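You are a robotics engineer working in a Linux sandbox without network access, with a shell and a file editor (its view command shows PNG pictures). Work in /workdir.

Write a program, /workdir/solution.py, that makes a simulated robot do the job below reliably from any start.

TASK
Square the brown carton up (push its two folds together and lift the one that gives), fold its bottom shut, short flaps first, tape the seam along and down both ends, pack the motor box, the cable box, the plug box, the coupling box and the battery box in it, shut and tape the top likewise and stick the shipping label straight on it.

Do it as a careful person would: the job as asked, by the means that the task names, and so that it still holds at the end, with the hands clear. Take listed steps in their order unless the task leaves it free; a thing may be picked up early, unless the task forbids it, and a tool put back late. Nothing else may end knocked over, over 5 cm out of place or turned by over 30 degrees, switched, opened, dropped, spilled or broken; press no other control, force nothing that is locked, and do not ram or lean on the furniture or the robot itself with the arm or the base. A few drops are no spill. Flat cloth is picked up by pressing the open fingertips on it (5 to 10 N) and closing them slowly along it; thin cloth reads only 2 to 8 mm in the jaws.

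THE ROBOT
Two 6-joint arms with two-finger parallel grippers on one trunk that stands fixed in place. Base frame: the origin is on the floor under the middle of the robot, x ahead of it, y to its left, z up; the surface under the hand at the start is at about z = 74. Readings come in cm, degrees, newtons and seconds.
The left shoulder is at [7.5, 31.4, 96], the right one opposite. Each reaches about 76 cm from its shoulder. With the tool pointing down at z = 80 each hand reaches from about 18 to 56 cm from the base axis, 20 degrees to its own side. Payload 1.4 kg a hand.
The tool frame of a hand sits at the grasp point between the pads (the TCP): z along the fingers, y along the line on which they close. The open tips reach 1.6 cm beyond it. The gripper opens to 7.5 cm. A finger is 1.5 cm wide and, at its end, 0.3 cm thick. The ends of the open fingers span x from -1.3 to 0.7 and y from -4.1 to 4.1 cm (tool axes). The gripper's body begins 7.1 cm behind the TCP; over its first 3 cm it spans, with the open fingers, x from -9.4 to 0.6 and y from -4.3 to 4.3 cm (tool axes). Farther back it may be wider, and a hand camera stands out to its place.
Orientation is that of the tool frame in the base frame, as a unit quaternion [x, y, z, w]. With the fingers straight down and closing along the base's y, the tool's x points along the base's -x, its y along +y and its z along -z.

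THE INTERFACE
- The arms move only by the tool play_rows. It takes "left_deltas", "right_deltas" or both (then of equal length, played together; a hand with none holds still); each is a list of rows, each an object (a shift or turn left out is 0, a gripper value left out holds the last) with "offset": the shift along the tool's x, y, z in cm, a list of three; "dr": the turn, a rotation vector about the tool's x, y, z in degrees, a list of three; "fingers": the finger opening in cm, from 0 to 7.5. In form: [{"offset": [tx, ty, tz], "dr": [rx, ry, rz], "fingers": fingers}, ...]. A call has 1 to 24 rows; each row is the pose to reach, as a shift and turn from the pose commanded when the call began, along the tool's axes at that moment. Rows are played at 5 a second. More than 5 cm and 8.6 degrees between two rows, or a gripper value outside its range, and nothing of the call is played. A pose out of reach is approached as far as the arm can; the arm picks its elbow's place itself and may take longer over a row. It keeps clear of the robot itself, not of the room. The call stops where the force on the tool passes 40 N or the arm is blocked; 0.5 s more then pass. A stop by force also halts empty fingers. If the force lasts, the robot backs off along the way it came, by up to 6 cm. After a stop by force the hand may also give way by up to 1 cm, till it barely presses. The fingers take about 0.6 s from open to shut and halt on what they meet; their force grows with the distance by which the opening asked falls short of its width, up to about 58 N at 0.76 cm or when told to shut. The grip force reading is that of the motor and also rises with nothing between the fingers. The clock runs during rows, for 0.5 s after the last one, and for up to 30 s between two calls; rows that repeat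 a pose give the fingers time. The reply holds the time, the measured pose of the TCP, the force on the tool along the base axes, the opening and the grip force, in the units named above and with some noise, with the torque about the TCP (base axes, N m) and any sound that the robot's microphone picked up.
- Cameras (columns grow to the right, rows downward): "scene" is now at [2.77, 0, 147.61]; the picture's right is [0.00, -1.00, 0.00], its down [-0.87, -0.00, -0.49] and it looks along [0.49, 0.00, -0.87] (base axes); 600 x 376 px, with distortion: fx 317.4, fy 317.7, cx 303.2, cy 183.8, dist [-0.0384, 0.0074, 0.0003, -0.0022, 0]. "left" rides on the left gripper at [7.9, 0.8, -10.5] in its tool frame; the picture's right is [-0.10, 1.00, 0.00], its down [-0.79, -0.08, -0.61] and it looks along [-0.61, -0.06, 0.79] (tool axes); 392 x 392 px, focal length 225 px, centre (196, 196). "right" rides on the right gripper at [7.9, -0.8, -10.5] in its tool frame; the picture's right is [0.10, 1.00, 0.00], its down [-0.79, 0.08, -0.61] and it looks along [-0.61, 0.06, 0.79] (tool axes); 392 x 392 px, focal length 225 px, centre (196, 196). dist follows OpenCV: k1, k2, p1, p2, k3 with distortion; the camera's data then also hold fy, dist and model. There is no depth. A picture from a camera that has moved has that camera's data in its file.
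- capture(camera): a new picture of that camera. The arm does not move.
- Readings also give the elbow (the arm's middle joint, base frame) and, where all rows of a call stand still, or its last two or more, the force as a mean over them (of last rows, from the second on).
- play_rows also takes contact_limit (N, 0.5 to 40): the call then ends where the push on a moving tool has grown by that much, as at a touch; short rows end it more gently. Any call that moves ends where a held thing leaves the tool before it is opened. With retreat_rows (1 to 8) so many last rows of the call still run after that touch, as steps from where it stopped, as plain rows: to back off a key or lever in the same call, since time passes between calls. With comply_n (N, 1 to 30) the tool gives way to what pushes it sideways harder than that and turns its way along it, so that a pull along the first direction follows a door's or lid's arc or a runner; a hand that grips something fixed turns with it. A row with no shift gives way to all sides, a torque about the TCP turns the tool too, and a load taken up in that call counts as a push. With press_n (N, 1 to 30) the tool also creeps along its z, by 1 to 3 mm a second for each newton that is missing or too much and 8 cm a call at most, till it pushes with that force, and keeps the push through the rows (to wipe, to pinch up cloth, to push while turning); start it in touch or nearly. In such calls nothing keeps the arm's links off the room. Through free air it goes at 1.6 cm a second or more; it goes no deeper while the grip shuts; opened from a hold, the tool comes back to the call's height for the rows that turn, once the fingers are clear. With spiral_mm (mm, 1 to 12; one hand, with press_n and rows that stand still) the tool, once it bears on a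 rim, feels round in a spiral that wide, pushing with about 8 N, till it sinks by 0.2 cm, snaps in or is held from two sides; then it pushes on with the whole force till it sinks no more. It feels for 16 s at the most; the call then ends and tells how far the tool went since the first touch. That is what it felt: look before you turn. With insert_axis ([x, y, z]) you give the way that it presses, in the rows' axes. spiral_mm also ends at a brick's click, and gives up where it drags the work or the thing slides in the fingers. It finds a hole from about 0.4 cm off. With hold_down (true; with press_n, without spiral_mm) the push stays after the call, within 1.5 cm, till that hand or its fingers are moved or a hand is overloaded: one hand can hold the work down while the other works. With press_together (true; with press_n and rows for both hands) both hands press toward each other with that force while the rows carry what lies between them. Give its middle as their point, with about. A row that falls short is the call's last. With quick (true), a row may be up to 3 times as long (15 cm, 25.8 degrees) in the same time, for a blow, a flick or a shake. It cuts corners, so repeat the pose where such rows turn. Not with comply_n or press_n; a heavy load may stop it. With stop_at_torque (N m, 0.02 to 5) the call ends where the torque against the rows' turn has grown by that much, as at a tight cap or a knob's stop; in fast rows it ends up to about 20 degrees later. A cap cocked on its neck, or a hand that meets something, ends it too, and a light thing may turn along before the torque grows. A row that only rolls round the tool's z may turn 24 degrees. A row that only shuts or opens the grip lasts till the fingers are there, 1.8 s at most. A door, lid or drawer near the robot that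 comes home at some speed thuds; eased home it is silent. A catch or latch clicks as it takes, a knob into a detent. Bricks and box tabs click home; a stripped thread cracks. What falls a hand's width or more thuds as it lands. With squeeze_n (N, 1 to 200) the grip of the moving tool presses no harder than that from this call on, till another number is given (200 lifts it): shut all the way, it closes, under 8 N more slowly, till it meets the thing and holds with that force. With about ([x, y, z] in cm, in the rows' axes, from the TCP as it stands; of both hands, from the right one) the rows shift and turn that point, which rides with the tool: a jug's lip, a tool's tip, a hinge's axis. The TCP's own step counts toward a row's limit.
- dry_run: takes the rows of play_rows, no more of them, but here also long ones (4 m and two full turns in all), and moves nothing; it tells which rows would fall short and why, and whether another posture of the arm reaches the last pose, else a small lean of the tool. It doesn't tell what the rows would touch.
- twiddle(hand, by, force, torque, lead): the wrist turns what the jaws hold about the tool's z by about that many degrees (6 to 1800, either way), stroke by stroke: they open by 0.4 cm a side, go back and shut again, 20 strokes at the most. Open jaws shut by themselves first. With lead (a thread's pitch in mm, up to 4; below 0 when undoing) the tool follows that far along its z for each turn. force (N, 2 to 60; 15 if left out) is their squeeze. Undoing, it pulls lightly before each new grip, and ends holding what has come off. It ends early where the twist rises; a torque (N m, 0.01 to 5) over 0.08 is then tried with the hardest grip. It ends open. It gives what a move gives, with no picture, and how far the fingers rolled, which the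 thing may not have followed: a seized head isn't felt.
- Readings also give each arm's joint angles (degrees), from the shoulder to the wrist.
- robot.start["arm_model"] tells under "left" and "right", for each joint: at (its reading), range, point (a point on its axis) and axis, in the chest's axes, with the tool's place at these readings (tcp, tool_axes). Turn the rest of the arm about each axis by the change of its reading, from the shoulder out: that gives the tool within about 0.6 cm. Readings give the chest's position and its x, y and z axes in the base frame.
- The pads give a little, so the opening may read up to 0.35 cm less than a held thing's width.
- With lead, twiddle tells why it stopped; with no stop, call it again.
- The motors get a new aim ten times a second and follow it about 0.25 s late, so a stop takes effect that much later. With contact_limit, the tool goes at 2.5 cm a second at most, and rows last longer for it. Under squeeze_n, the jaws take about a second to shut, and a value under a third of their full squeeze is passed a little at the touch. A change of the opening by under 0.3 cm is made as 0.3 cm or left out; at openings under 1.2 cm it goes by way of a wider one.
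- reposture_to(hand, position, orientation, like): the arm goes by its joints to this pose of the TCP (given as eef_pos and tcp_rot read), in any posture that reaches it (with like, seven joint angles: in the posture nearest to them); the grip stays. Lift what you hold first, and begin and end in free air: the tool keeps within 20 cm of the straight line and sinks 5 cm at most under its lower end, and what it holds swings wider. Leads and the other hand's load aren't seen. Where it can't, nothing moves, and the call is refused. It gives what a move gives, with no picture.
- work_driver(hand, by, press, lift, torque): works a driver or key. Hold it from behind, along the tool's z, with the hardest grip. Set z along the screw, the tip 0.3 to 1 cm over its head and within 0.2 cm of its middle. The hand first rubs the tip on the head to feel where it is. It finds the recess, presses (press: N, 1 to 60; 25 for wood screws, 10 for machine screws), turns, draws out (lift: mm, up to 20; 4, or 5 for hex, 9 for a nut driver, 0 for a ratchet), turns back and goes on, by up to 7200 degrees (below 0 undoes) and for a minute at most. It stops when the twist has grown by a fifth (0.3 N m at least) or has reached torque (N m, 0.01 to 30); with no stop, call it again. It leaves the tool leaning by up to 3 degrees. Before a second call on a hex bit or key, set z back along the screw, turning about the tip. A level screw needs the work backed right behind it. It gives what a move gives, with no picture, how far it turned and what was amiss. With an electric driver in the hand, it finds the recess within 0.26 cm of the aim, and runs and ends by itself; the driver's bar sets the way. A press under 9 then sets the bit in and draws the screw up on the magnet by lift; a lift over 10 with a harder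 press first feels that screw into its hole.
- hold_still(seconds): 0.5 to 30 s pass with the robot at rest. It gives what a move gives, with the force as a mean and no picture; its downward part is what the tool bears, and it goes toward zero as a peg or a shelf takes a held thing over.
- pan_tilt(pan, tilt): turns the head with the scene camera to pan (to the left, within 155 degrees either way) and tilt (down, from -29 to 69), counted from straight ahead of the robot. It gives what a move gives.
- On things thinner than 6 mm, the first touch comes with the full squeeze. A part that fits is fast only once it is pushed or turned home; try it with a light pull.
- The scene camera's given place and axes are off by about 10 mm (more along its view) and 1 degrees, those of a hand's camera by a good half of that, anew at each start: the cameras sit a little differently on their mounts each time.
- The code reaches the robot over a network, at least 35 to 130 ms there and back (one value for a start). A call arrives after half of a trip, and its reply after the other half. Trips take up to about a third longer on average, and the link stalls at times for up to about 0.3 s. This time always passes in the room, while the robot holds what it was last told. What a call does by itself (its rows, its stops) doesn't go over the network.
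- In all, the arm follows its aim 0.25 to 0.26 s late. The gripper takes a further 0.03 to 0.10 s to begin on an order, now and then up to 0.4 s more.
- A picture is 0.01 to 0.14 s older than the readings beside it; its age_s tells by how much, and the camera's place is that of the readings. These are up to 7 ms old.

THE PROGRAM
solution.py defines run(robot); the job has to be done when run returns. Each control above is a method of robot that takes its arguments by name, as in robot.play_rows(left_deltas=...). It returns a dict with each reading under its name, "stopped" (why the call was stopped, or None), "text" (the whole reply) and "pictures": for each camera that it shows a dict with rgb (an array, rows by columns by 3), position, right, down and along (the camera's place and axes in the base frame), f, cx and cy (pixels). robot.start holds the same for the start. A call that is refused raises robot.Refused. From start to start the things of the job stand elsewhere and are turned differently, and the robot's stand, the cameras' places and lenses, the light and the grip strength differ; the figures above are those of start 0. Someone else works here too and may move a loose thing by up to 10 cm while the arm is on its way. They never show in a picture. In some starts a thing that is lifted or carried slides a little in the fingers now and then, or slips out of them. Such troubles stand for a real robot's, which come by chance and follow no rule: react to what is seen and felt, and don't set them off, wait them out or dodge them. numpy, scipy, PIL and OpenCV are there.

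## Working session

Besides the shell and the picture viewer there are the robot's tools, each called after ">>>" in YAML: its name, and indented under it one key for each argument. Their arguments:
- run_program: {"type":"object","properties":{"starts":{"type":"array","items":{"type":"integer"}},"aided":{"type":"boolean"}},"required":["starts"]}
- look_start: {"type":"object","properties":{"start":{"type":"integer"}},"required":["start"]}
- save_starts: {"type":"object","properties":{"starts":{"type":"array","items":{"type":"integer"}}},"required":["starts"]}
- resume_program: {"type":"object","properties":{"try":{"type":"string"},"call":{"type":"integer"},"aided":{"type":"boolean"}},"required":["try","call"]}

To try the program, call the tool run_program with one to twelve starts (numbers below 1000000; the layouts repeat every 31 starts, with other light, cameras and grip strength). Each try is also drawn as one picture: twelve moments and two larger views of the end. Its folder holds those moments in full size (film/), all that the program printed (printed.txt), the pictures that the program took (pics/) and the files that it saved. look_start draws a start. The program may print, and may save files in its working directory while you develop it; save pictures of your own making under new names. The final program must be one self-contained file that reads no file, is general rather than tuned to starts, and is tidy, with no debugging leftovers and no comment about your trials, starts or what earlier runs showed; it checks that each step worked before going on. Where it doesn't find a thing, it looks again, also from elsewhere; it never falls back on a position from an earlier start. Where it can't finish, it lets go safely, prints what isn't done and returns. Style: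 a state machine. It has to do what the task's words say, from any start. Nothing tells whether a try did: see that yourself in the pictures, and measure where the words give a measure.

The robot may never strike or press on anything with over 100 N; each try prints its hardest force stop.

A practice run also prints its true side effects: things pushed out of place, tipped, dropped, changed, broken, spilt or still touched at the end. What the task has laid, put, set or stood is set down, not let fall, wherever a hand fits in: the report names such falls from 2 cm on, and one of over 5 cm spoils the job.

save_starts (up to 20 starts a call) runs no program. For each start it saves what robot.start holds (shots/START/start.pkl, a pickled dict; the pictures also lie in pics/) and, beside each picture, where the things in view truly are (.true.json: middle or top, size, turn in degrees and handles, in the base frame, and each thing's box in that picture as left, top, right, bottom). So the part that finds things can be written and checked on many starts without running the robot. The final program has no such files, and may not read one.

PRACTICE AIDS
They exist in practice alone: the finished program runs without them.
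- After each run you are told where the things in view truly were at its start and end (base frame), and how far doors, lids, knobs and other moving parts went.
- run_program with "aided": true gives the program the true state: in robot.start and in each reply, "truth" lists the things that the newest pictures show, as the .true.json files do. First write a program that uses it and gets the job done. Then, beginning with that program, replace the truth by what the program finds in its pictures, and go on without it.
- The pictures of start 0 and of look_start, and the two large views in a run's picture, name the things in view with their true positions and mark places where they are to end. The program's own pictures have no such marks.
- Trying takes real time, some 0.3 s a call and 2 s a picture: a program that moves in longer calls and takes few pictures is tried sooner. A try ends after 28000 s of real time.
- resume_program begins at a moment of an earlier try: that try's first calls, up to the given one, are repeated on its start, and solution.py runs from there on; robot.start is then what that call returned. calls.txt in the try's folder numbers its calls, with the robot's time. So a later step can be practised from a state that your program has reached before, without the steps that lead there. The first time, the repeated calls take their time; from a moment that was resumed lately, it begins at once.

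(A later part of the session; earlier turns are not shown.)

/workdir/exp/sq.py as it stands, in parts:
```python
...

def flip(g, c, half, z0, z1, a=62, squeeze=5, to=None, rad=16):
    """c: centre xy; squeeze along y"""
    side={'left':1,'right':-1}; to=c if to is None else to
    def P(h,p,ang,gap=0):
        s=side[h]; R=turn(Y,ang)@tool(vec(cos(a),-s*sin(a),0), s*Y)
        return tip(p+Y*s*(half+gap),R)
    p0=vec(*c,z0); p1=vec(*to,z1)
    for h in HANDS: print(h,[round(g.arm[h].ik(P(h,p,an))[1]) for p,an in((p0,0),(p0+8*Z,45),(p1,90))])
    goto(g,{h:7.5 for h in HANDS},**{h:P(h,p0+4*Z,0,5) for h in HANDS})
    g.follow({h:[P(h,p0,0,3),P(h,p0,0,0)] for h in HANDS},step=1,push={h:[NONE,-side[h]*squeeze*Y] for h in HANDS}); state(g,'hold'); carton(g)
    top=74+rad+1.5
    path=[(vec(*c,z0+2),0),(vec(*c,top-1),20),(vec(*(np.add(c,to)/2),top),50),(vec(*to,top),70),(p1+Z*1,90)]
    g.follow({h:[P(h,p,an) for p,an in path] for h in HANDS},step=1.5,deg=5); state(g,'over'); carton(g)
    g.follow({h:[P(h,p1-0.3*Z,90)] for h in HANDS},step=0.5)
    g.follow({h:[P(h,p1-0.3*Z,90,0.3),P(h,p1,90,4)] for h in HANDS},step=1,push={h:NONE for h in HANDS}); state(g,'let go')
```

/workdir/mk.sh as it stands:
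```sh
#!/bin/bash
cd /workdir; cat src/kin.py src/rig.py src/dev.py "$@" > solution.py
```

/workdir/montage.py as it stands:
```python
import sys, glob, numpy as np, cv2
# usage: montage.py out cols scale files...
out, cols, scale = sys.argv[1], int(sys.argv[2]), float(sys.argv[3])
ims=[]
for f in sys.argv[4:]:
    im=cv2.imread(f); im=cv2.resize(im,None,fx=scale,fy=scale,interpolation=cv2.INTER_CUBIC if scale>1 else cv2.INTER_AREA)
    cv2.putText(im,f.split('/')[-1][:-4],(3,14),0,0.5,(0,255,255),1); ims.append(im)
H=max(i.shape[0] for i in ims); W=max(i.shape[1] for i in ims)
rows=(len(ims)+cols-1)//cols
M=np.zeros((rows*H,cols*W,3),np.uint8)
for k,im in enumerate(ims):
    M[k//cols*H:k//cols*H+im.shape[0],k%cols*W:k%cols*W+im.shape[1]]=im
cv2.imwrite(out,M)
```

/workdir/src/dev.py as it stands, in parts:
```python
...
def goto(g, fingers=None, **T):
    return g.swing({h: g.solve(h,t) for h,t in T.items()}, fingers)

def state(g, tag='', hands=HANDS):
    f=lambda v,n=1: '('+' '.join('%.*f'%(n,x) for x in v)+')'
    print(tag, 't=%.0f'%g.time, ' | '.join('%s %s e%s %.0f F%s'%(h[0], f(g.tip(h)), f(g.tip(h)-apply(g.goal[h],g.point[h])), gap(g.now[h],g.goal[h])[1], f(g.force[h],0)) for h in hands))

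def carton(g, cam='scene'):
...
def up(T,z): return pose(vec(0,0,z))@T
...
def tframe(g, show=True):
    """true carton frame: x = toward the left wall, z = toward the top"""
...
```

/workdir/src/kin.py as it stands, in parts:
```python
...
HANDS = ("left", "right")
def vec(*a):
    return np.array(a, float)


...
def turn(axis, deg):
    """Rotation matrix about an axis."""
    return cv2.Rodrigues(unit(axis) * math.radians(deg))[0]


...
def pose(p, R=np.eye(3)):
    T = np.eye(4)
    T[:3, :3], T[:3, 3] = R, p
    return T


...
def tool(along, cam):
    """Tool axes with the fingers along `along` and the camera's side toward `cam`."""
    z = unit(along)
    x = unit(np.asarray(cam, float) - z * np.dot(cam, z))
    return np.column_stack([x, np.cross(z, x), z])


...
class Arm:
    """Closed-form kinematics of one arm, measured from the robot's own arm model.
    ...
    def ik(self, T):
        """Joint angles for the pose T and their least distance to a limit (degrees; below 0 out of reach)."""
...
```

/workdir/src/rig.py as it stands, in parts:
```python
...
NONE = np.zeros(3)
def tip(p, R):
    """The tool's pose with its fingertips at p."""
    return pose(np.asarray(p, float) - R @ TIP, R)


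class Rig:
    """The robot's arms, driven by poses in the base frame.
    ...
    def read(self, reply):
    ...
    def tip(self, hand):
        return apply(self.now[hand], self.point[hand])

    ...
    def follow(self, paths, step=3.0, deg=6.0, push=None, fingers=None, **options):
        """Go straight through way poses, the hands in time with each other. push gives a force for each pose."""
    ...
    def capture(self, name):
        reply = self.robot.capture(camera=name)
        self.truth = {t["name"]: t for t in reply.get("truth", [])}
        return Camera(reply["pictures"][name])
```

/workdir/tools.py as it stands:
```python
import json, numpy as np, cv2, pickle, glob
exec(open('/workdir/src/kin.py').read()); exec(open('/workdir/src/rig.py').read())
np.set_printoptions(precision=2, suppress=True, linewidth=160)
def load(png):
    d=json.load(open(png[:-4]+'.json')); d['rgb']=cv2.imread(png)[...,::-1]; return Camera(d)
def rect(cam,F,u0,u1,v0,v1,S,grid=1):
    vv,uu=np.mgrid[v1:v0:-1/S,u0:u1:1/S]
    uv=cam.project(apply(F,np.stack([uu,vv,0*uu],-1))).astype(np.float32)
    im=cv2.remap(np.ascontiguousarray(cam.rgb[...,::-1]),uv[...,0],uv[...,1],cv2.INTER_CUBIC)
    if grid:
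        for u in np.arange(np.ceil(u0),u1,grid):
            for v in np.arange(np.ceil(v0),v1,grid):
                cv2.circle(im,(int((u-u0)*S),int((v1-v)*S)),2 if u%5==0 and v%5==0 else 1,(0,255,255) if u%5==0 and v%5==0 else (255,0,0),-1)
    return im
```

>>> run_program:
  starts: [17]
  aided: true

```text
start 17: the program crashed; ended at 26 s after 17 calls; force stops 0; side effects: none; picture: runs/017_start17/film.png
truly, at the start (base frame, cm): brown carton middle [39.0, 8.5, 74.2], turned -90.0 degrees; motor box middle [26.4, 36.3, 76.1], turned -177.0 degrees; brown carton inside top [34.5, 8.5, 82.8], turned -90.0 degrees; cable box middle [61.4, 12.4, 75.8], turned 146.0 degrees; plug box middle [38.8, 33.5, 75.6], turned -85.0 degrees; coupling box middle [60.5, 40.1, 76.0], turned -95.0 degrees; battery box middle [65.4, 28.4, 75.3], turned -27.0 degrees; shipping label middle [64.5, -33.0, 81.5], turned -90.0 degrees; red tape gun middle [40.4, -35.6, 76.9], turned 10.0 degrees; brown carton left bottom flap middle [30.0, 12.0, 74.9], turned to 0.0 degrees (shut 90.0, open 0.0); brown carton left wall middle [39.0, 12.0, 74.9], turned to 2.0 degrees (shut 90.0, open 0.0); brown carton front bottom flap middle [29.6, 8.5, 74.2], turned to 0.0 degrees (shut 90.0, open 0.0); brown carton left top flap middle [48.0, 12.0, 74.9], turned to 0.0 degrees (shut 90.0, open 0.0); brown carton front top flap middle [48.4, 8.5, 74.2], turned to 0.0 degrees (shut 90.0, open 0.0); brown carton right bottom flap middle [30.0, -12.0, 74.5], turned to -0.0 degrees (shut 90.0, open 0.0); brown carton right wall middle [39.0, -12.0, 74.5], turned to 2.0 degrees (shut 90.0, open 0.0)
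truly, at the end (base frame, cm): brown carton middle [38.9, 0.1, 74.2], turned -90.0 degrees; motor box middle [26.4, 36.3, 76.1], turned -177.0 degrees; cable box middle [61.4, 12.4, 75.8], turned 146.0 degrees; plug box middle [38.8, 33.5, 75.6], turned -85.0 degrees; coupling box middle [60.5, 40.1, 76.0], turned -95.0 degrees; battery box middle [65.4, 28.4, 75.3], turned -27.0 degrees; shipping label middle [64.5, -33.0, 81.5], turned -90.0 degrees; brown carton left wall middle [38.9, 11.8, 82.9], turned to 86.7 degrees (shut 90.0, open 0.0); brown carton right wall middle [38.9, -12.5, 82.8], turned to 86.7 degrees (shut 90.0, open 0.0); brown carton left bottom flap middle [29.9, 11.8, 82.9], turned to 0.0 degrees (shut 90.0, open 0.0); brown carton left top flap middle [47.8, 11.8, 82.9], turned to 0.0 degrees (shut 90.0, open 0.0); brown carton right bottom flap middle [29.9, -12.5, 82.8], turned to -0.0 degrees (shut 90.0, open 0.0); brown carton right top flap middle [47.9, -12.5, 82.8], turned to -0.0 degrees (shut 90.0, open 0.0); red tape gun middle [40.4, -35.6, 76.9], turned 10.0 degrees; brown carton back wall middle [38.9, -0.8, 91.5], turned to 93.3 degrees (shut 90.0, open 0.0); brown carton front bottom flap middle [29.5, 0.1, 74.2], turned to -0.0 degrees (shut 90.0, open 0.0)
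truly, parts that move: brown carton left bottom flap turns from 90 (shut) to 0 (open) degrees: 0 at the start, 0 to 0 on the way, 0 at the end; brown carton left wall turns from 90 (shut) to 0 (open) degrees: 2 at the start, 2 to 135 on the way, 86.7 at the end; brown carton front bottom flap turns from 90 (shut) to 0 (open) degrees: 0 at the start, 0 to 0 on the way, -0 at the end; brown carton left top flap turns from 90 (shut) to 0 (open) degrees: 0 at the start, 0 to 0 on the way, 0 at the end; brown carton front top flap turns from 90 (shut) to 0 (open) degrees: 0 at the start, 0 to 0.3 on the way, 0.2 at the end; brown carton right bottom flap turns from 90 (shut) to 0 (open) degrees: -0 at the start, -0 to -0 on the way, -0 at the end; brown carton right wall turns from 90 (shut) to 0 (open) degrees: 2 at the start, 2 to 135 on the way, 86.7 at the end; brown carton back wall turns from 90 (shut) to 0 (open) degrees: 178 at the start, 45 to 178 on the way, 93.3 at the end
9 t=8 l (38.8 20.2 74.3) e(-0.2 -0.6 0.1) 2 F(2 23 2) | r (39.4 -19.5 76.6) e(0.4 0.6 0.2) 2 F(2 -22 -2)
     front [38.9, 8.9, 74.2] yaw -90.0 tilt 0; in [34.4, 8.8, 82.8] -90.0; bw=171 lw=9 rw=9 lbf=0 rbf=-0 btf=0 ltf=0
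75 t=13 l (38.9 20.7 74.2) e(-0.1 -0.1 0.0) 1 F(0 5 2) | r (39.2 -9.1 88.9) e(0.2 -1.0 1.3) 2 F(-5 -6 -1)
     front [38.8, 8.7, 74.2] yaw -90.0 tilt 0; in [34.4, 8.6, 82.9] -90.0; bw=105 lw=75 rw=75 bbf=0 fbf=0 lbf=0 rbf=-0 ltf=0
90 t=15 l (38.6 11.2 75.9) e(-0.4 0.4 -0.3) 1 F(-5 3 2) | r (39.4 -13.4 88.2) e(0.4 0.3 -0.0) 1 F(7 1 2)
     front [38.8, -0.8, 75.1] yaw -89.0 tilt 5; bw=83 lw=97 rw=97 bbf=0 fbf=0 lbf=0 rbf=-0 ftf=0 ltf=0
137 t=18 l (38.8 14.7 78.1) e(-0.2 -0.5 -0.2) 1 F(-6 -1 0) | r (39.2 -2.2 84.4) e(0.2 1.3 1.1) 3 F(1 -4 5)
     front [39.0, 2.9, 76.1] yaw -89.0 tilt 9; in [34.6, 1.3, 84.7] -89.0; bw=45 lw=135 rw=135 fbf=0 lbf=0 rbf=-0 ltf=0 rtf=-0
100 t=24 l (38.8 12.0 78.4) e(-0.2 0.4 -0.7) 1 F(6 4 -4) | r (39.1 -11.3 87.3) e(0.1 0.0 -0.2) 1 F(-1 0 -4)
     front [38.8, 0.1, 76.2] yaw -89.0 tilt 10; bw=75 lw=105 rw=105 bbf=0 fbf=0 lbf=0 rbf=-0 ftf=0 ltf=0
     front [38.9, 0.1, 74.2] yaw -90.0 tilt 0; bw=93 lw=87 rw=87 fbf=-0 lbf=0 rbf=-0 ltf=0 rtf=-0
[[ 0.    0.    1.   38.9 ]
 [ 1.   -0.   -0.   -0.35]
 [ 0.    1.   -0.   82.85]
 [ 0.    0.    0.    1.  ]]
left [-48, 23, 27]
right [-48, 23, 27]
Traceback (most recent call last):
  File "solution.py", line 436, in run
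    flip(g,F[:2,3],12.2,F[2,3],74+13.55,to=(42,0)); print(tframe(g))
    ~~~~^^^^^^^^^^^^^^^^^^^^^^^^^^^^^^^^^^^^^^^^^^
  File "solution.py", line 425, in flip
    goto(g,{h:7.5 for h in HANDS},**{h:P(h,p0+4*Z,0,5) for h in HANDS})
    ~~~~^^^^^^^^^^^^^^^^^^^^^^^^^^^^^^^^^^^^^^^^^^^^^^^^^^^^^^^^^^^^^^^
  File "solution.py", line 357, in goto
    return g.swing({h: g.solve(h,t) for h,t in T.items()}, fingers)
                       ~~~~~~~^^^^^
  File "solution.py", line 262, in solve
    raise Trouble("the %s hand cannot reach %s" % (hand, T[:3, 3].round()))
<run_path>.Trouble: the left hand cannot reach [38. 18. 87.]
```

```bash
cd /workdir && cat >> tools.py <<'EOF'
_st=pickle.load(open('/workdir/shots/17/start.pkl','rb'))
ARM={h:Arm(_st['arm_model'][h],np.array(_st['chest position'])) for h in HANDS}
sin=lambda d: math.sin(math.radians(d)); cos=lambda d: math.cos(math.radians(d))
EOF
cat > s2.py <<'EOF'
from tools import *
for half,z0,z1 in ((12.2,82.8,87.5),(8.7,87.5,86),(8.7,86,79)):
  for cx in (36,42,48):
    res=[]
    for p0 in range(-20,70,10):
      for a in (45,55,62,70,76):
        for cam in (1,-1):
            m=99
            for cy in (-6,0,6):
              for z,ang in ((z0,0),(91,30),(91,60),(z1,90)):
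                R=turn(Y,p0+ang)@tool(vec(cos(a),-sin(a),0), cam*Y)
                m=min(m,ARM['left'].ik(tip(vec(cx,cy+half,z),R))[1])
            res.append((round(m),p0,a,cam))
    print(half,z0,cx,sorted(res)[::-1][:6])
EOF
python3 s2.py
```

```text
12.2 82.8 36 [(5, 40, 62, -1), (4, 40, 55, -1), (1, 40, 45, -1), (0, 30, 62, -1), (-1, 40, 70, -1), (-1, 30, 70, -1)]
12.2 82.8 42 [(4, 30, 62, -1), (4, 30, 55, -1), (4, 20, 70, -1), (3, 30, 70, -1), (3, 20, 62, -1), (2, 30, 45, -1)]
12.2 82.8 48 [(7, 10, 70, -1), (4, 20, 55, -1), (4, 10, 62, -1), (3, 20, 62, -1), (2, 20, 45, -1), (1, 20, 70, -1)]
8.7 87.5 36 [(7, 40, 70, 1), (6, 40, 76, 1), (6, 40, 62, 1), (6, 30, 62, 1), (4, 40, 55, 1), (4, 30, 70, 1)]
8.7 87.5 42 [(8, 30, 70, 1), (7, 30, 62, 1), (6, 30, 76, 1), (6, 30, 55, 1), (5, 20, 45, 1), (4, 30, 45, -1)]
8.7 87.5 48 [(9, 20, 70, 1), (9, 20, 62, 1), (7, 20, 55, 1), (7, 20, 45, -1), (6, 20, 76, 1), (5, 20, 55, -1)]
8.7 86 36 [(12, 40, 70, 1), (10, 40, 62, 1), (8, 40, 55, 1), (6, 40, 76, 1), (6, 40, 45, 1), (5, 50, 76, 1)]
8.7 86 42 [(16, 30, 55, 1), (15, 30, 62, 1), (13, 30, 45, 1), (11, 30, 70, 1), (8, 30, 76, 1), (4, 40, 70, 1)]
8.7 86 48 [(12, 20, 45, 1), (11, 20, 70, 1), (11, 20, 62, 1), (11, 20, 55, 1), (10, 20, 76, 1), (7, 20, 45, -1)]
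```

```bash
cd /workdir && cat > s2.py <<'EOF'
from tools import *
def rng(x,y,z,a,cam):
    ok=[p for p in range(-60,200,2) if ARM['left'].ik(tip(vec(x,y,z),turn(Y,p)@tool(vec(cos(a),-sin(a),0), cam*Y)))[1]>5]
    return '%4d..%3d'%(min(ok),max(ok)) if ok else '    -    '
for y,z in ((12,82.8),(12,87.5),(12,91),(8.7,87.5),(8.7,79),(2,87.5),(18,87.5)):
    for cam in (1,-1):
        print('y',y,'z',z,'cam',cam,' | '.join('x%d '%x+' '.join(rng(x,y,z,a,cam) for a in (55,70,80)) for x in (36,42,48)))
EOF
python3 s2.py
```

```text
y 12 z 82.8 cam 1 x36   36..136   36..142   34..146 | x42   28..126   26..132   24..136 | x48   22..116   18..120   14..124
y 12 z 82.8 cam -1 x36   30..144   24..152   20..158 | x42   22..132   16..140   10..146 | x48   14..122    6..128    0..132
y 12 z 87.5 cam 1 x36   34..130   26..136   24..140 | x42   22..122   20..128   16..130 | x48   16..112   12..116    8..120
y 12 z 87.5 cam -1 x36   22..138   18..146   14..152 | x42   16..128   10..134    6..140 | x48    8..116    2..124   -4..128
y 12 z 91 cam 1 x36   30..126   20..132   18..136 | x42   16..116   14..122   12..126 | x48   10..108    8..112    4..116
y 12 z 91 cam -1 x36   16..132   12..140    8..146 | x42   10..122    6..130    2..136 | x48    4..114   -2..120   -8..124
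y 8.7 z 87.5 cam 1 x36   28..136   30..148   34..134 | x42   22..126   22..136   22..136 | x48   16..114   14..124   12..138
y 8.7 z 87.5 cam -1 x36   26..142   24..154   22.. 72 | x42   16..132   12..144    8..144 | x48    8..122    2..132   -6..148
y 8.7 z 79 cam 1 x36   44..144   48..154   52..134 | x42   34..132   36..142   38..136 | x48   26..120   24..130   24..138
y 8.7 z 79 cam -1 x36   38..152   36..162   38.. 72 | x42   28..140   24..150   20..144 | x48   18..128   10..138    4..150
y 2 z 87.5 cam 1 x36   26..146   32..158   40..164 | x42   20..134   22..158   26..152 | x48   12..120   12..142   12..146
y 2 z 87.5 cam -1 x36   26..152   28.. 44     -     | x42   16..142   14.. 50   10.. 38 | x48    8..130    0.. 56  -14.. 40
y 18 z 87.5 cam 1 x36   34..120   14..118     -     | x42   18..112   12..110     -     | x48   14..104    8..102     -    
y 18 z 87.5 cam -1 x36   16..128    8..130   36..122 | x42   12..118    6..118   42..104 | x48    6..108    0..106   44.. 86
```

```bash
cd /workdir && python3 - <<'EOF'
s=open('exp/sq.py').read()
s=s[:s.index('def flip')]+'''def flip(g, c, half, z0, z1, squeeze=5, to=None, rad=16, span=7.5):
    """c: centre xy; squeeze along y"""
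    side={'left':1,'right':-1}; to=c if to is None else to
    def Q(h,p,ang,gap,p0,a,cam):
        s=side[h]; R=turn(Y,ang+p0)@tool(vec(cos(a),-s*sin(a),0), cam*s*Y)
        return tip(p+Y*s*(half+gap),R)
    p0=vec(*c,z0); p1=vec(*to,z1)
    top=74+rad+1.5
    path=[(vec(*c,z0+2),0),(vec(*c,top-1),20),(vec(*(np.add(c,to)/2),top),50),(vec(*to,top),70),(p1+Z*1,90)]
    m,best=max((min(g.arm[h].ik(Q(h,p,an,gp,*o))[1] for h in HANDS for p,an,gp in [(p0,0,3),(p0,0,0),(p1,90,4),(p1,90,0)]+[(*x,0) for x in path]),o) for o in [(k,a,cam) for k in range(10,50,4) for a in (55,62,68) for cam in (1,-1)])
    print('flip',m,best)
    P=lambda h,p,ang,gap=0: Q(h,p,ang,gap,*best)
    goto(g,{h:span for h in HANDS},**{h:P(h,p0+4*Z,0,4) for h in HANDS})
    g.follow({h:[P(h,p0,0,3),P(h,p0,0,0)] for h in HANDS},step=1,push={h:[NONE,-side[h]*squeeze*Y] for h in HANDS}); state(g,'hold'); carton(g)
    g.follow({h:[P(h,p,an) for p,an in path] for h in HANDS},step=1.5,deg=5); state(g,'over'); carton(g)
    g.follow({h:[P(h,p1-0.3*Z,90)] for h in HANDS},step=0.5)
    g.follow({h:[P(h,p1-0.3*Z,90,0.3),P(h,p1,90,4)] for h in HANDS},step=1,push={h:NONE for h in HANDS}); state(g,'let go')
'''
open('exp/sq.py','w').write(s)
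EOF
cat > exp/e11.py <<'EOF'
def run(robot):
    g = Rig(robot)
    F=tframe(g)
    flip(g,F[:2,3],12.2,F[2,3],74+13.55,to=(42,0)); print(tframe(g))
EOF
./mk.sh exp/sq.py exp/e11.py; tail -3 runs/017_start17/calls.txt
```

```text
15 24.0 s capture
16 26.4 s play_rows
17 26.4 s capture
```

>>> resume_program:
  try: "runs/017_start17"
  call: 16
  aided: true

```text
start 17: the program ran to its end; ended at 41 s after 9 calls; force stops 0; side effects: none; picture: runs/018_start17/film.png
truly, at the start (base frame, cm): brown carton middle [39.0, 8.5, 74.2], turned -90.0 degrees; motor box middle [26.4, 36.3, 76.1], turned -177.0 degrees; brown carton inside top [34.5, 8.5, 82.8], turned -90.0 degrees; cable box middle [61.4, 12.4, 75.8], turned 146.0 degrees; plug box middle [38.8, 33.5, 75.6], turned -85.0 degrees; coupling box middle [60.5, 40.1, 76.0], turned -95.0 degrees; battery box middle [65.4, 28.4, 75.3], turned -27.0 degrees; shipping label middle [64.5, -33.0, 81.5], turned -90.0 degrees; red tape gun middle [40.4, -35.6, 76.9], turned 10.0 degrees; brown carton left bottom flap middle [30.0, 12.0, 74.9], turned to 0.0 degrees (shut 90.0, open 0.0); brown carton left wall middle [39.0, 12.0, 74.9], turned to 2.0 degrees (shut 90.0, open 0.0); brown carton front bottom flap middle [29.6, 8.5, 74.2], turned to 0.0 degrees (shut 90.0, open 0.0); brown carton left top flap middle [48.0, 12.0, 74.9], turned to 0.0 degrees (shut 90.0, open 0.0); brown carton front top flap middle [48.4, 8.5, 74.2], turned to 0.0 degrees (shut 90.0, open 0.0); brown carton right bottom flap middle [30.0, -12.0, 74.5], turned to -0.0 degrees (shut 90.0, open 0.0); brown carton right wall middle [39.0, -12.0, 74.5], turned to 2.0 degrees (shut 90.0, open 0.0)
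truly, at the end (base frame, cm): brown carton middle [39.4, -0.7, 74.2], turned -89.0 degrees; motor box middle [26.4, 36.3, 76.1], turned -177.0 degrees; cable box middle [61.4, 12.4, 75.8], turned 146.0 degrees; plug box middle [38.8, 33.5, 75.6], turned -85.0 degrees; coupling box middle [60.5, 40.1, 76.0], turned -95.0 degrees; battery box middle [65.4, 28.4, 75.3], turned -27.0 degrees; shipping label middle [64.5, -33.0, 81.5], turned -90.0 degrees; brown carton right wall middle [39.7, -13.3, 82.9], turned to 87.1 degrees (shut 90.0, open 0.0); brown carton left wall middle [39.2, 11.1, 82.9], turned to 87.1 degrees (shut 90.0, open 0.0); brown carton right top flap middle [48.7, -13.0, 82.8], turned to 1.5 degrees (shut 90.0, open 0.0); brown carton left top flap middle [48.2, 11.2, 82.9], turned to 1.5 degrees (shut 90.0, open 0.0); brown carton right bottom flap middle [30.7, -13.5, 82.8], turned to -0.0 degrees (shut 90.0, open 0.0); brown carton left bottom flap middle [30.2, 10.9, 82.9], turned to 0.0 degrees (shut 90.0, open 0.0); brown carton back wall middle [39.5, -1.5, 91.5], turned to 92.9 degrees (shut 90.0, open 0.0); brown carton back top flap middle [48.8, -1.3, 91.5], turned to 0.0 degrees (shut 90.0, open 0.0); brown carton back bottom flap middle [30.1, -1.7, 91.5], turned to 0.0 degrees (shut 90.0, open 0.0)
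truly, parts that move: brown carton left bottom flap turns from 90 (shut) to 0 (open) degrees: 0 at the start, 0 to 0 on the way, 0 at the end; brown carton left wall turns from 90 (shut) to 0 (open) degrees: 2 at the start, 2 to 135 on the way, 87.1 at the end; brown carton front bottom flap turns from 90 (shut) to 0 (open) degrees: 0 at the start, 0 to 0 on the way, 0 at the end; brown carton left top flap turns from 90 (shut) to 0 (open) degrees: 0 at the start, 0 to 2.3 on the way, 1.5 at the end; brown carton front top flap turns from 90 (shut) to 0 (open) degrees: 0 at the start, 0 to 0.3 on the way, 0.3 at the end; brown carton right bottom flap turns from 90 (shut) to 0 (open) degrees: -0 at the start, -0 to -0 on the way, -0 at the end; brown carton right wall turns from 90 (shut) to 0 (open) degrees: 2 at the start, 2 to 135 on the way, 87.1 at the end; brown carton back wall turns from 90 (shut) to 0 (open) degrees: 178 at the start, 45 to 178 on the way, 92.9 at the end
     front [38.9, 0.1, 74.2] yaw -90.0 tilt 0; bw=93 lw=87 rw=87 fbf=-0 lbf=0 rbf=-0 ltf=0 rtf=-0
flip 12.038134596270098 (26, 68, -1)
hold t=33 l (38.8 12.4 82.8) e(-0.1 0.6 -0.1) 1 F(2 9 3) | r (38.7 -12.9 82.7) e(-0.2 -0.4 -0.2) 1 F(1 -9 2)
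     front [38.9, -0.4, 74.2] yaw -90.0 tilt 0; bw=89 lw=91 rw=91 bbf=0 fbf=0 lbf=0 rbf=-0 ltf=0 rtf=-0
over t=38 l (43.5 12.4 91.6) e(1.5 0.2 3.1) 7 F(-8 3 8) | r (43.4 -12.2 91.4) e(1.4 0.0 2.8) 6 F(-7 -4 8)
     front [39.1, -0.5, 74.6] yaw -90.0 tilt 5; bw=88 lw=92 rw=92 bbf=0 lbf=0 rbf=-0 btf=0 ltf=2 rtf=2
let go t=41 l (42.3 16.2 87.7) e(0.3 0.0 0.1) 1 F(-7 -4 2) | r (42.4 -16.2 87.7) e(0.4 -0.0 0.1) 1 F(-7 5 2)
     front [39.4, -0.7, 74.2] yaw -89.0 tilt 0; bw=93 lw=87 rw=87 bbf=0 lbf=0 rbf=-0 btf=0 ltf=2 rtf=2
[[-0.02  0.    1.   39.45]
 [ 1.    0.    0.02 -1.1 ]
 [ 0.    1.   -0.   82.9 ]
 [ 0.    0.    0.    1.  ]]
```

```bash
cd /workdir && ls runs/018_start17/film runs/018_start17/pics && python3 montage.py view/a.png 3 1 $(ls runs/018_start17/film/*.png | tail -9 | head -6)
```

```text
runs/018_start17/film:
00_0s.png
01_6s.png
02_13s.png
03_18s.png
04_24s.png
05_26s.png
06_26s.png
07_33s.png
08_33s.png
09_38s.png
10_41s.png
11_41s.png

runs/018_start17/pics:
022_scene.json
022_scene.png
026_scene.json
026_scene.png
028_scene.json
028_scene.png
031_scene.json
031_scene.png
```

View /workdir/view/a.png

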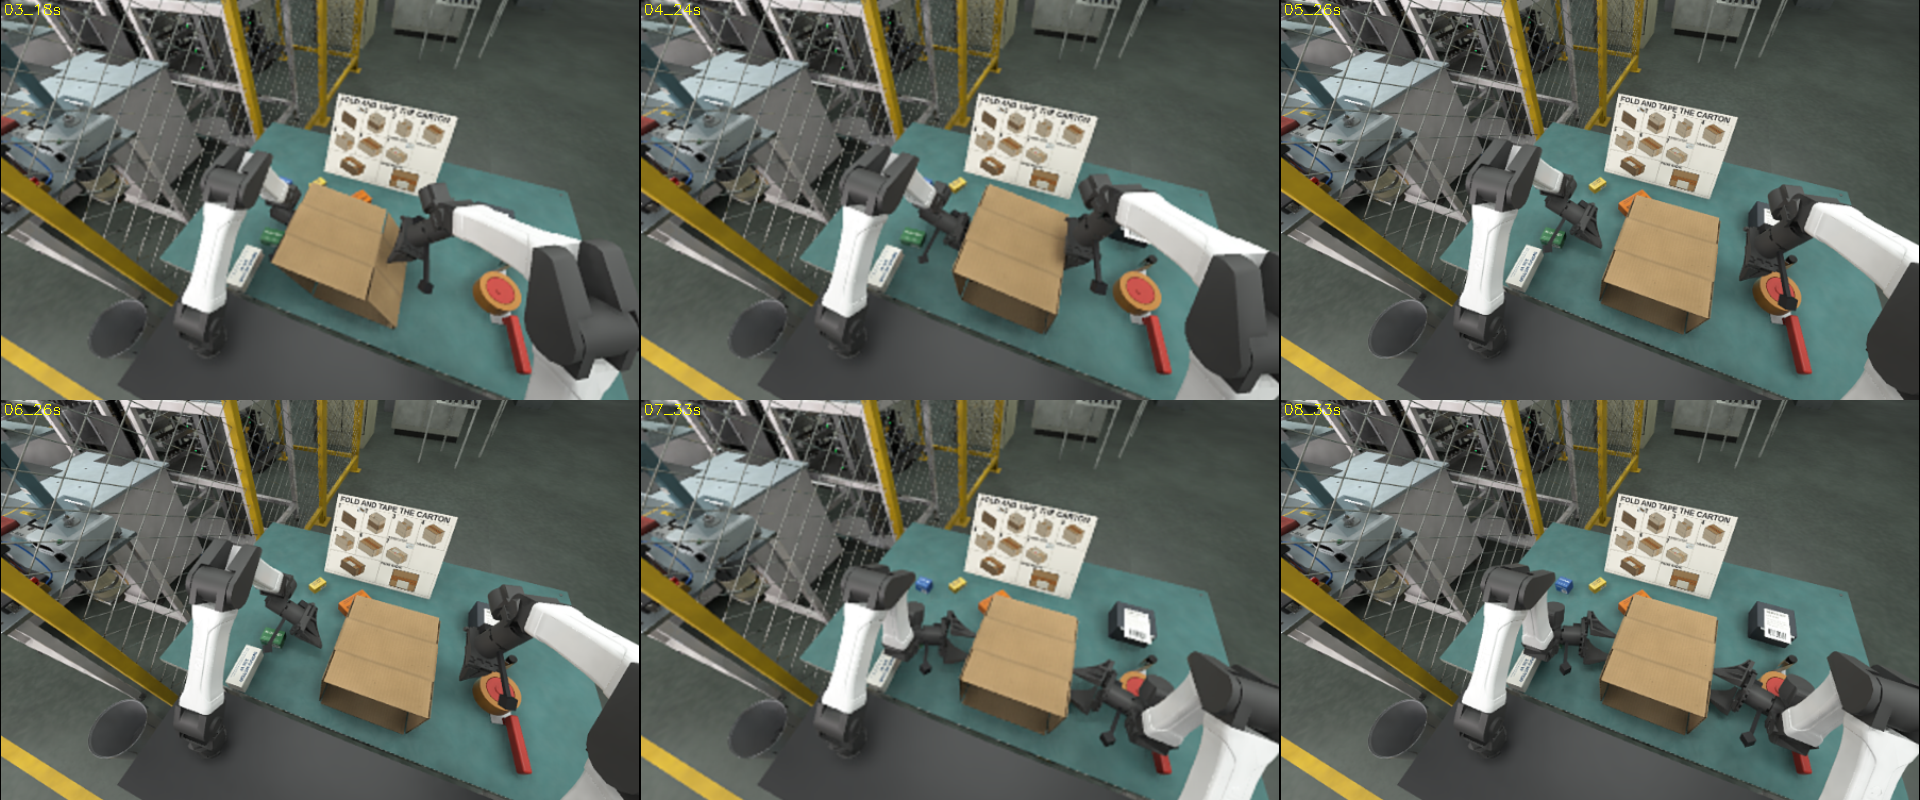

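```bash
cd /workdir && python3 montage.py view/a.png 2 1.3 runs/018_start17/pics/026_scene.png runs/018_start17/pics/028_scene.png; cat runs/018_start17/calls.txt | tail -10 | tr '\n' ';'
```

```text
16 26.4 s play_rows;17 26.5 s capture;18 30.6 s play_rows;19 32.8 s play_rows;20 32.8 s capture;21 37.6 s play_rows;22 37.7 s capture;23 39.1 s play_rows;24 40.8 s play_rows;25 40.9 s capture;
```

View /workdir/view/a.png

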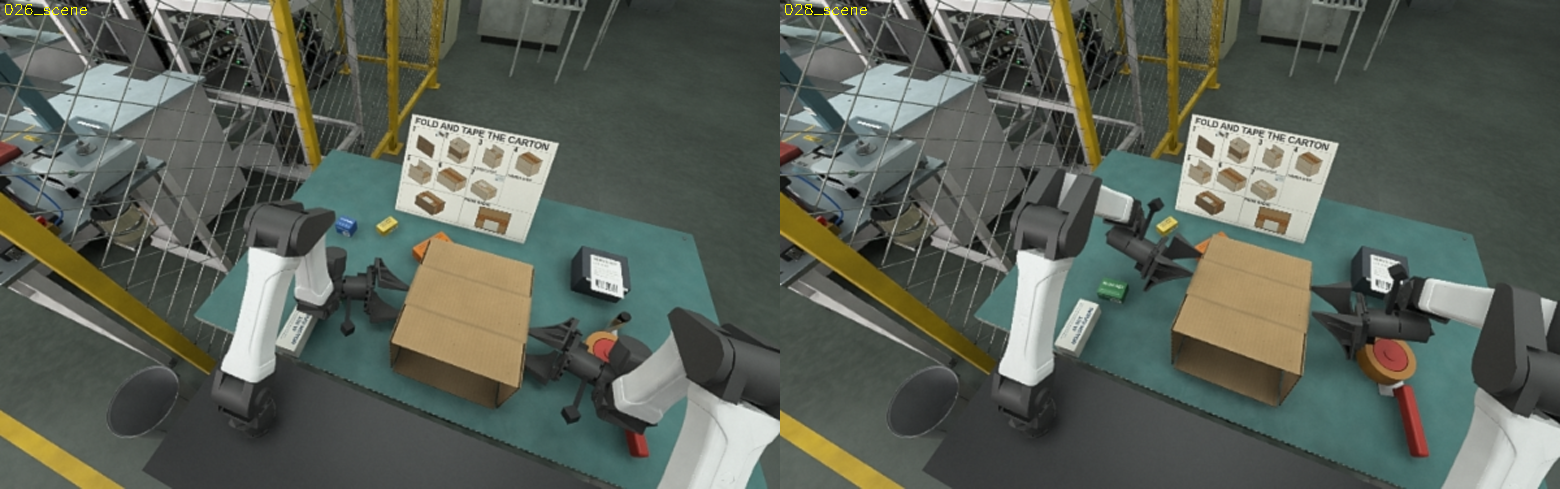

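```bash
cd /workdir && cat > exp/e11.py <<'EOF'
def run(robot):
    g = Rig(robot)
    side={'left':1,'right':-1}
    G=dict(g.goal)
    for f in (5,9,14):
        g.follow({h:[G[h]] for h in HANDS},push={h:-side[h]*f*Y for h in HANDS})
        for z in (1.5,3):
            g.follow({h:[up(G[h],z)] for h in HANDS},step=0.7); state(g,(f,z)); carton(g)
        g.follow({h:[G[h]] for h in HANDS},step=0.7)
    g.capture('left')
EOF
./mk.sh exp/sq.py exp/e11.py
```

```text
(no output)
```

>>> resume_program:
  try: "runs/018_start17"
  call: 19
  aided: true

```text
start 17: the program ran to its end; ended at 48 s after 19 calls; force stops 0; side effects: pk carton right is still touched; pk carton left is still touched; picture: runs/019_start17/film.png
truly, at the start (base frame, cm): brown carton middle [39.0, 8.5, 74.2], turned -90.0 degrees; motor box middle [26.4, 36.3, 76.1], turned -177.0 degrees; brown carton inside top [34.5, 8.5, 82.8], turned -90.0 degrees; cable box middle [61.4, 12.4, 75.8], turned 146.0 degrees; plug box middle [38.8, 33.5, 75.6], turned -85.0 degrees; coupling box middle [60.5, 40.1, 76.0], turned -95.0 degrees; battery box middle [65.4, 28.4, 75.3], turned -27.0 degrees; shipping label middle [64.5, -33.0, 81.5], turned -90.0 degrees; red tape gun middle [40.4, -35.6, 76.9], turned 10.0 degrees; brown carton left bottom flap middle [30.0, 12.0, 74.9], turned to 0.0 degrees (shut 90.0, open 0.0); brown carton left wall middle [39.0, 12.0, 74.9], turned to 2.0 degrees (shut 90.0, open 0.0); brown carton front bottom flap middle [29.6, 8.5, 74.2], turned to 0.0 degrees (shut 90.0, open 0.0); brown carton left top flap middle [48.0, 12.0, 74.9], turned to 0.0 degrees (shut 90.0, open 0.0); brown carton front top flap middle [48.4,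 8.5, 74.2], turned to 0.0 degrees (shut 90.0, open 0.0); brown carton right bottom flap middle [30.0, -12.0, 74.5], turned to -0.0 degrees (shut 90.0, open 0.0); brown carton right wall middle [39.0, -12.0, 74.5], turned to 2.0 degrees (shut 90.0, open 0.0)
truly, at the end (base frame, cm): brown carton middle [39.3, -0.7, 74.2], turned -94.0 degrees; motor box middle [26.4, 36.3, 76.1], turned -177.0 degrees; cable box middle [61.4, 12.4, 75.8], turned 146.0 degrees; coupling box middle [60.5, 40.1, 76.0], turned -95.0 degrees; battery box middle [65.4, 28.4, 75.3], turned -27.0 degrees; shipping label middle [64.5, -33.0, 81.5], turned -90.0 degrees; brown carton right wall middle [38.5, -12.5, 82.9], turned to 92.8 degrees (shut 90.0, open 0.0); brown carton left wall middle [40.3, 11.8, 82.9], turned to 92.8 degrees (shut 90.0, open 0.0); brown carton left bottom flap middle [31.3, 12.5, 82.9], turned to 0.0 degrees (shut 90.0, open 0.0); brown carton right bottom flap middle [29.5, -11.8, 82.8], turned to -0.0 degrees (shut 90.0, open 0.0); brown carton right top flap middle [47.4, -13.1, 82.8], turned to -0.0 degrees (shut 90.0, open 0.0); brown carton left top flap middle [49.2, 11.2, 82.9], turned to 0.0 degrees (shut 90.0, open 0.0); brown carton back wall middle [39.4, 0.1, 91.5], turned to 87.2 degrees (shut 90.0, open 0.0); brown carton back bottom flap middle [30.0, 0.8, 91.5], turned to 0.0 degrees (shut 90.0, open 0.0); brown carton front bottom flap middle [30.0, 0.0, 74.2], turned to 0.0 degrees (shut 90.0, open 0.0); brown carton back top flap middle [48.8, -0.6, 91.5], turned to 0.0 degrees (shut 90.0, open 0.0)
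truly, parts that move: brown carton left bottom flap turns from 90 (shut) to 0 (open) degrees: 0 at the start, 0 to 0 on the way, 0 at the end; brown carton left wall turns from 90 (shut) to 0 (open) degrees: 2 at the start, 2 to 92.8 on the way, 92.8 at the end; brown carton front bottom flap turns from 90 (shut) to 0 (open) degrees: 0 at the start, 0 to 0 on the way, 0 at the end; brown carton left top flap turns from 90 (shut) to 0 (open) degrees: 0 at the start, 0 to 0 on the way, 0 at the end; brown carton front top flap turns from 90 (shut) to 0 (open) degrees: 0 at the start, 0 to 0 on the way, 0 at the end; brown carton right bottom flap turns from 90 (shut) to 0 (open) degrees: -0 at the start, -0 to -0 on the way, -0 at the end; brown carton right wall turns from 90 (shut) to 0 (open) degrees: 2 at the start, 2 to 92.8 on the way, 92.8 at the end; brown carton right top flap turns from 90 (shut) to 0 (open) degrees: -0 at the start, -0 to -0 on the way, -0 at the end
(5, 1.5) t=35 l (39.2 12.4 84.3) e(0.3 0.5 -0.0) 2 F(2 7 -6) | r (39.1 -12.9 84.4) e(0.2 -0.3 0.0) 1 F(2 -7 -6)
     front [38.9, -0.5, 74.2] yaw -91.0 tilt 0; bw=89 lw=91 rw=91 bbf=0 lbf=0 rbf=-0 btf=0 ltf=0 rtf=-0
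(5, 3) t=36 l (39.3 12.4 85.8) e(0.4 0.5 -0.1) 2 F(2 7 -6) | r (39.2 -12.9 86.0) e(0.3 -0.3 0.1) 1 F(2 -6 -5)
     front [38.9, -0.5, 74.2] yaw -91.0 tilt 0; bw=89 lw=91 rw=91 bbf=0 lbf=0 rbf=-0 btf=0 ltf=0 rtf=-0
(9, 1.5) t=40 l (39.4 12.3 84.2) e(0.5 0.5 -0.2) 2 F(2 11 -6) | r (39.0 -12.8 84.4) e(0.1 -0.3 0.1) 1 F(1 -9 -6)
     front [38.9, -0.6, 74.2] yaw -92.0 tilt 0; bw=88 lw=92 rw=92 bbf=0 lbf=0 rbf=-0 btf=0 ltf=0 rtf=-0
(9, 3) t=41 l (39.4 12.3 85.6) e(0.5 0.5 -0.2) 3 F(3 9 -5) | r (39.1 -12.8 86.0) e(0.2 -0.3 0.2) 1 F(2 -9 -4)
     front [38.9, -0.7, 74.2] yaw -92.0 tilt 0; bw=88 lw=92 rw=92 bbf=0 lbf=0 rbf=-0 btf=0 ltf=0 rtf=-0
(14, 1.5) t=45 l (39.5 12.3 84.0) e(0.6 0.4 -0.3) 3 F(2 15 -7) | r (38.8 -12.7 84.6) e(-0.1 -0.2 0.2) 1 F(1 -13 -4)
     front [39.2, -0.8, 74.2] yaw -93.0 tilt 0; bw=88 lw=92 rw=92 bbf=0 lbf=0 rbf=-0 btf=0 ltf=0 rtf=-0
(14, 3) t=46 l (39.6 12.3 85.5) e(0.7 0.4 -0.3) 3 F(3 14 -7) | r (38.9 -12.7 86.1) e(0.0 -0.2 0.2) 1 F(2 -14 -5)
     front [39.2, -0.8, 74.2] yaw -94.0 tilt 0; bw=88 lw=92 rw=92 bbf=0 lbf=0 rbf=-0 btf=0 ltf=0 rtf=-0
```

```bash
cd /workdir && python3 montage.py view/a.png 2 1.5 $(ls runs/019_start17/pics/*left.png | tail -1) $(ls runs/019_start17/pics/*scene.png | tail -1)
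```

```text
(no output)
```

View /workdir/view/a.png

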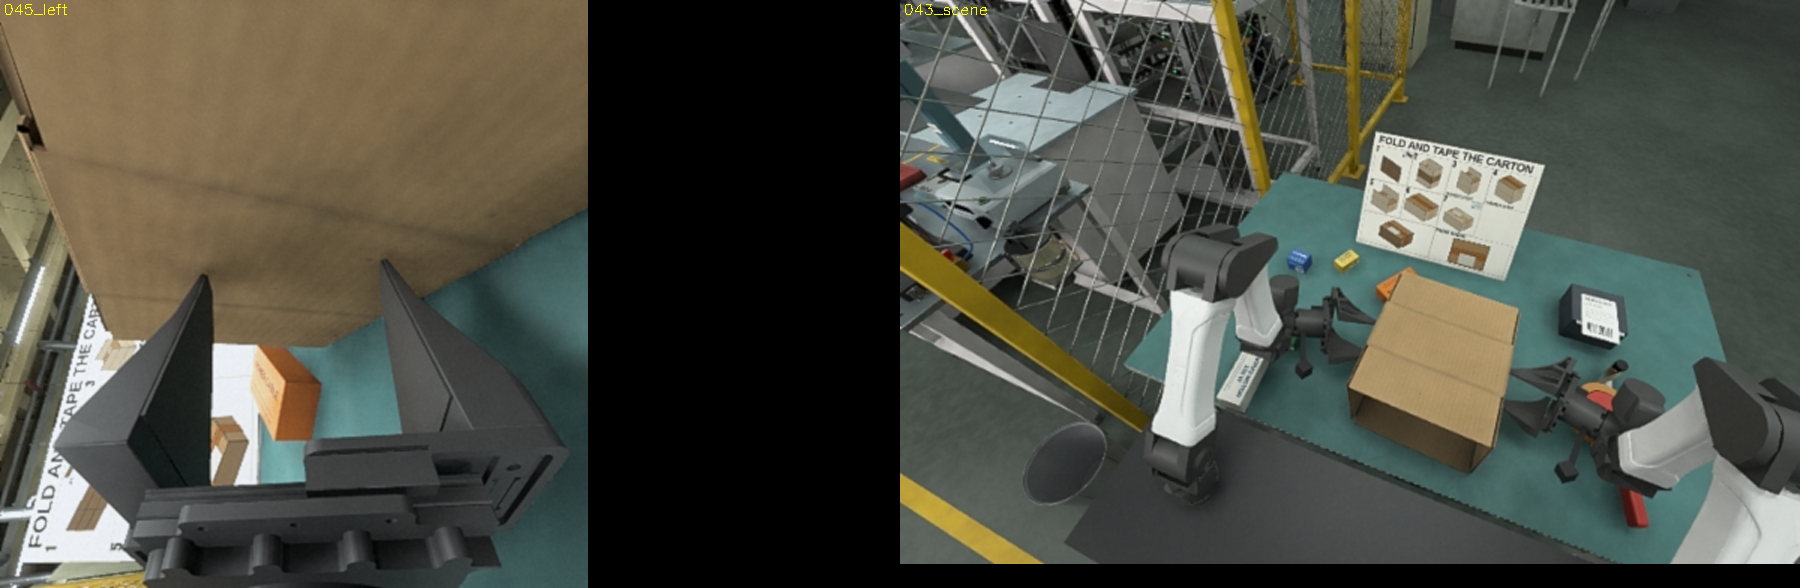

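```bash
cd /workdir && cat > exp/e11.py <<'EOF'
def run(robot):
    g = Rig(robot)
    side={'left':1,'right':-1}
    G=dict(g.goal)
    def z(tag):
        F=tframe(g,False); print(tag, F[:3,3], F[:3,0], F[:3,2], '| L',g.tip('left'),g.force['left'].round(),'R',g.tip('right'),g.force['right'].round()); return F
    z('start')
    g.follow({h:[pose(2*X)@G[h]] for h in HANDS},step=0.5); z('drag x')
    g.follow({h:[G[h]] for h in HANDS},step=0.5)
    g.follow({h:[up(G[h],4)] for h in HANDS},step=4); z('fast up')
    g.follow({h:[G[h]] for h in HANDS},step=1)
    g.follow({h:[pose(side[h]*3*Y)@G[h]] for h in HANDS},push={h:NONE for h in HANDS}); F=z('free')
    for name,width,mk in (('closed same',0,lambda s:G['left' if s>0 else 'right'][:3,:3]),
                    ('closed down 35',0,lambda s:tool(vec(0,-s*sin(35),-cos(35)),-X)),
                    ('open down cam in 45',6,lambda s:tool(vec(0,-s*sin(45),-cos(45)),-s*Y)),
                    ('open down cam out 55',6,lambda s:tool(vec(0,-s*sin(55),-cos(55)),s*Y))):
        P=lambda h,gap,dz=0: tip(F[:3,3]+side[h]*Y*(12.3+gap)+dz*Z,mk(side[h]))
        try:
            goto(g,{h:width for h in HANDS},**{h:P(h,4,1) for h in HANDS})
            g.follow({h:[P(h,0),P(h,0)] for h in HANDS},step=1,push={h:[NONE,-side[h]*8*Y] for h in HANDS})
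            g.follow({h:[P(h,0,3)] for h in HANDS},step=1); z(name)
            g.follow({h:[P(h,0),P(h,0),P(h,4)] for h in HANDS},step=1,push={h:[-side[h]*8*Y,NONE,NONE] for h in HANDS})
        except Trouble as e: print(name,e)
EOF
./mk.sh exp/sq.py exp/e11.py
```

```text
(no output)
```

>>> resume_program:
  try: "runs/018_start17"
  call: 19
  aided: true

```text
start 17: the program ran to its end; ended at 78 s after 30 calls; force stops 0; side effects: none; picture: runs/020_start17/film.png
truly, at the start (base frame, cm): brown carton middle [39.0, 8.5, 74.2], turned -90.0 degrees; motor box middle [26.4, 36.3, 76.1], turned -177.0 degrees; brown carton inside top [34.5, 8.5, 82.8], turned -90.0 degrees; cable box middle [61.4, 12.4, 75.8], turned 146.0 degrees; plug box middle [38.8, 33.5, 75.6], turned -85.0 degrees; coupling box middle [60.5, 40.1, 76.0], turned -95.0 degrees; battery box middle [65.4, 28.4, 75.3], turned -27.0 degrees; shipping label middle [64.5, -33.0, 81.5], turned -90.0 degrees; red tape gun middle [40.4, -35.6, 76.9], turned 10.0 degrees; brown carton left bottom flap middle [30.0, 12.0, 74.9], turned to 0.0 degrees (shut 90.0, open 0.0); brown carton left wall middle [39.0, 12.0, 74.9], turned to 2.0 degrees (shut 90.0, open 0.0); brown carton front bottom flap middle [29.6, 8.5, 74.2], turned to 0.0 degrees (shut 90.0, open 0.0); brown carton left top flap middle [48.0, 12.0, 74.9], turned to 0.0 degrees (shut 90.0, open 0.0); brown carton front top flap middle [48.4, 8.5, 74.2], turned to 0.0 degrees (shut 90.0, open 0.0); brown carton right bottom flap middle [30.0, -12.0, 74.5], turned to -0.0 degrees (shut 90.0, open 0.0); brown carton right wall middle [39.0, -12.0, 74.5], turned to 2.0 degrees (shut 90.0, open 0.0)
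truly, at the end (base frame, cm): brown carton middle [40.3, 1.0, 74.2], turned -89.0 degrees; motor box middle [26.4, 36.3, 76.1], turned -177.0 degrees; cable box middle [61.4, 12.4, 75.8], turned 146.0 degrees; plug box middle [38.8, 33.5, 75.6], turned -85.0 degrees; battery box middle [65.4, 28.4, 75.3], turned -27.0 degrees; shipping label middle [64.5, -33.0, 81.5], turned -90.0 degrees; brown carton left wall middle [40.1, 11.5, 82.7], turned to 78.6 degrees (shut 90.0, open 0.0); brown carton right wall middle [40.6, -12.9, 82.7], turned to 78.6 degrees (shut 90.0, open 0.0); brown carton right bottom flap middle [31.6, -13.0, 82.6], turned to -0.0 degrees (shut 90.0, open 0.0); brown carton left bottom flap middle [31.1, 11.3, 82.7], turned to 0.0 degrees (shut 90.0, open 0.0); brown carton left top flap middle [49.1, 11.7, 82.7], turned to 0.0 degrees (shut 90.0, open 0.0); brown carton right top flap middle [49.6, -12.7, 82.6], turned to -0.0 degrees (shut 90.0, open 0.0); brown carton back wall middle [40.4, -2.4, 91.2], turned to 101.4 degrees (shut 90.0, open 0.0); red tape gun middle [40.7, -36.0, 76.9], turned 8.0 degrees; brown carton back bottom flap middle [31.0, -2.5, 91.2], turned to 0.0 degrees (shut 90.0, open 0.0); brown carton front bottom flap middle [30.9, 0.8, 74.2], turned to 0.1 degrees (shut 90.0, open 0.0)
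truly, parts that move: brown carton left bottom flap turns from 90 (shut) to 0 (open) degrees: 0 at the start, 0 to 0 on the way, 0 at the end; brown carton left wall turns from 90 (shut) to 0 (open) degrees: 2 at the start, 2 to 92 on the way, 78.6 at the end; brown carton front bottom flap turns from 90 (shut) to 0 (open) degrees: 0 at the start, 0 to 0.1 on the way, 0.1 at the end; brown carton left top flap turns from 90 (shut) to 0 (open) degrees: 0 at the start, 0 to 0 on the way, 0 at the end; brown carton front top flap turns from 90 (shut) to 0 (open) degrees: 0 at the start, 0 to 0 on the way, 0 at the end; brown carton right bottom flap turns from 90 (shut) to 0 (open) degrees: -0 at the start, -0 to -0 on the way, -0 at the end; brown carton right wall turns from 90 (shut) to 0 (open) degrees: 2 at the start, 2 to 92 on the way, 78.6 at the end; brown carton right top flap turns from 90 (shut) to 0 (open) degrees: -0 at the start, -0 to -0 on the way, -0 at the end
start [38.85 -0.3  82.9 ] [0.01 1.   0.  ] [ 1.   -0.01 -0.  ] | L [38.78 12.4  82.77] [ 2. 10.  3.] R [ 38.69 -12.92  82.72] [ 1. -9.  2.]
drag x [38.85 -0.35 82.9 ] [0.01 1.   0.  ] [ 1.   -0.01 -0.  ] | L [41.51 12.3  82.98] [-3.  9.  3.] R [ 41.39 -12.92  83.17] [-4. -7.  4.]
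fast up [38.95 -0.45 82.9 ] [0.04 1.   0.  ] [ 1.   -0.04 -0.  ] | L [39.97 12.33 87.53] [ 2.  7. -1.] R [ 39.32 -12.87  87.7 ] [ 2. -7. -1.]
free [38.95 -0.95 82.9 ] [0.05 1.   0.  ] [ 1.   -0.05 -0.  ] | L [39.69 14.95 83.12] [-1. -2. -4.] R [ 39.69 -15.7   83.19] [-2.  4. -4.]
closed same [38.95 -0.85 82.9 ] [0.05 1.   0.  ] [ 1.   -0.05 -0.  ] | L [39.38 11.68 86.07] [ 2. 10. -5.] R [ 38.95 -13.48  85.91] [  1. -11.  -6.]
closed down 35 [39.1 -0.8 85.6] [ 0.02  1.   -0.02] [ 1.   -0.02 -0.02] | L [38.61 11.32 85.48] [-2.  7. -5.] R [ 39.54 -13.05  85.97] [-0. -8. -4.]
open down cam in 45 [39.3  -0.6  86.55] [-0.03  0.94 -0.34] [ 1.    0.03 -0.  ] | L [38.58  9.98 86.92] [-1.  2. -4.] R [ 38.64 -12.    86.67] [-1. -2. -3.]
open down cam out 55 [40.55 -0.2  84.05] [-0.02  0.99 -0.11] [ 1.    0.02 -0.  ] | L [39.6  11.12 86.48] [-0.  6. -2.] R [ 39.47 -13.13  86.16] [-0. -6. -3.]
```

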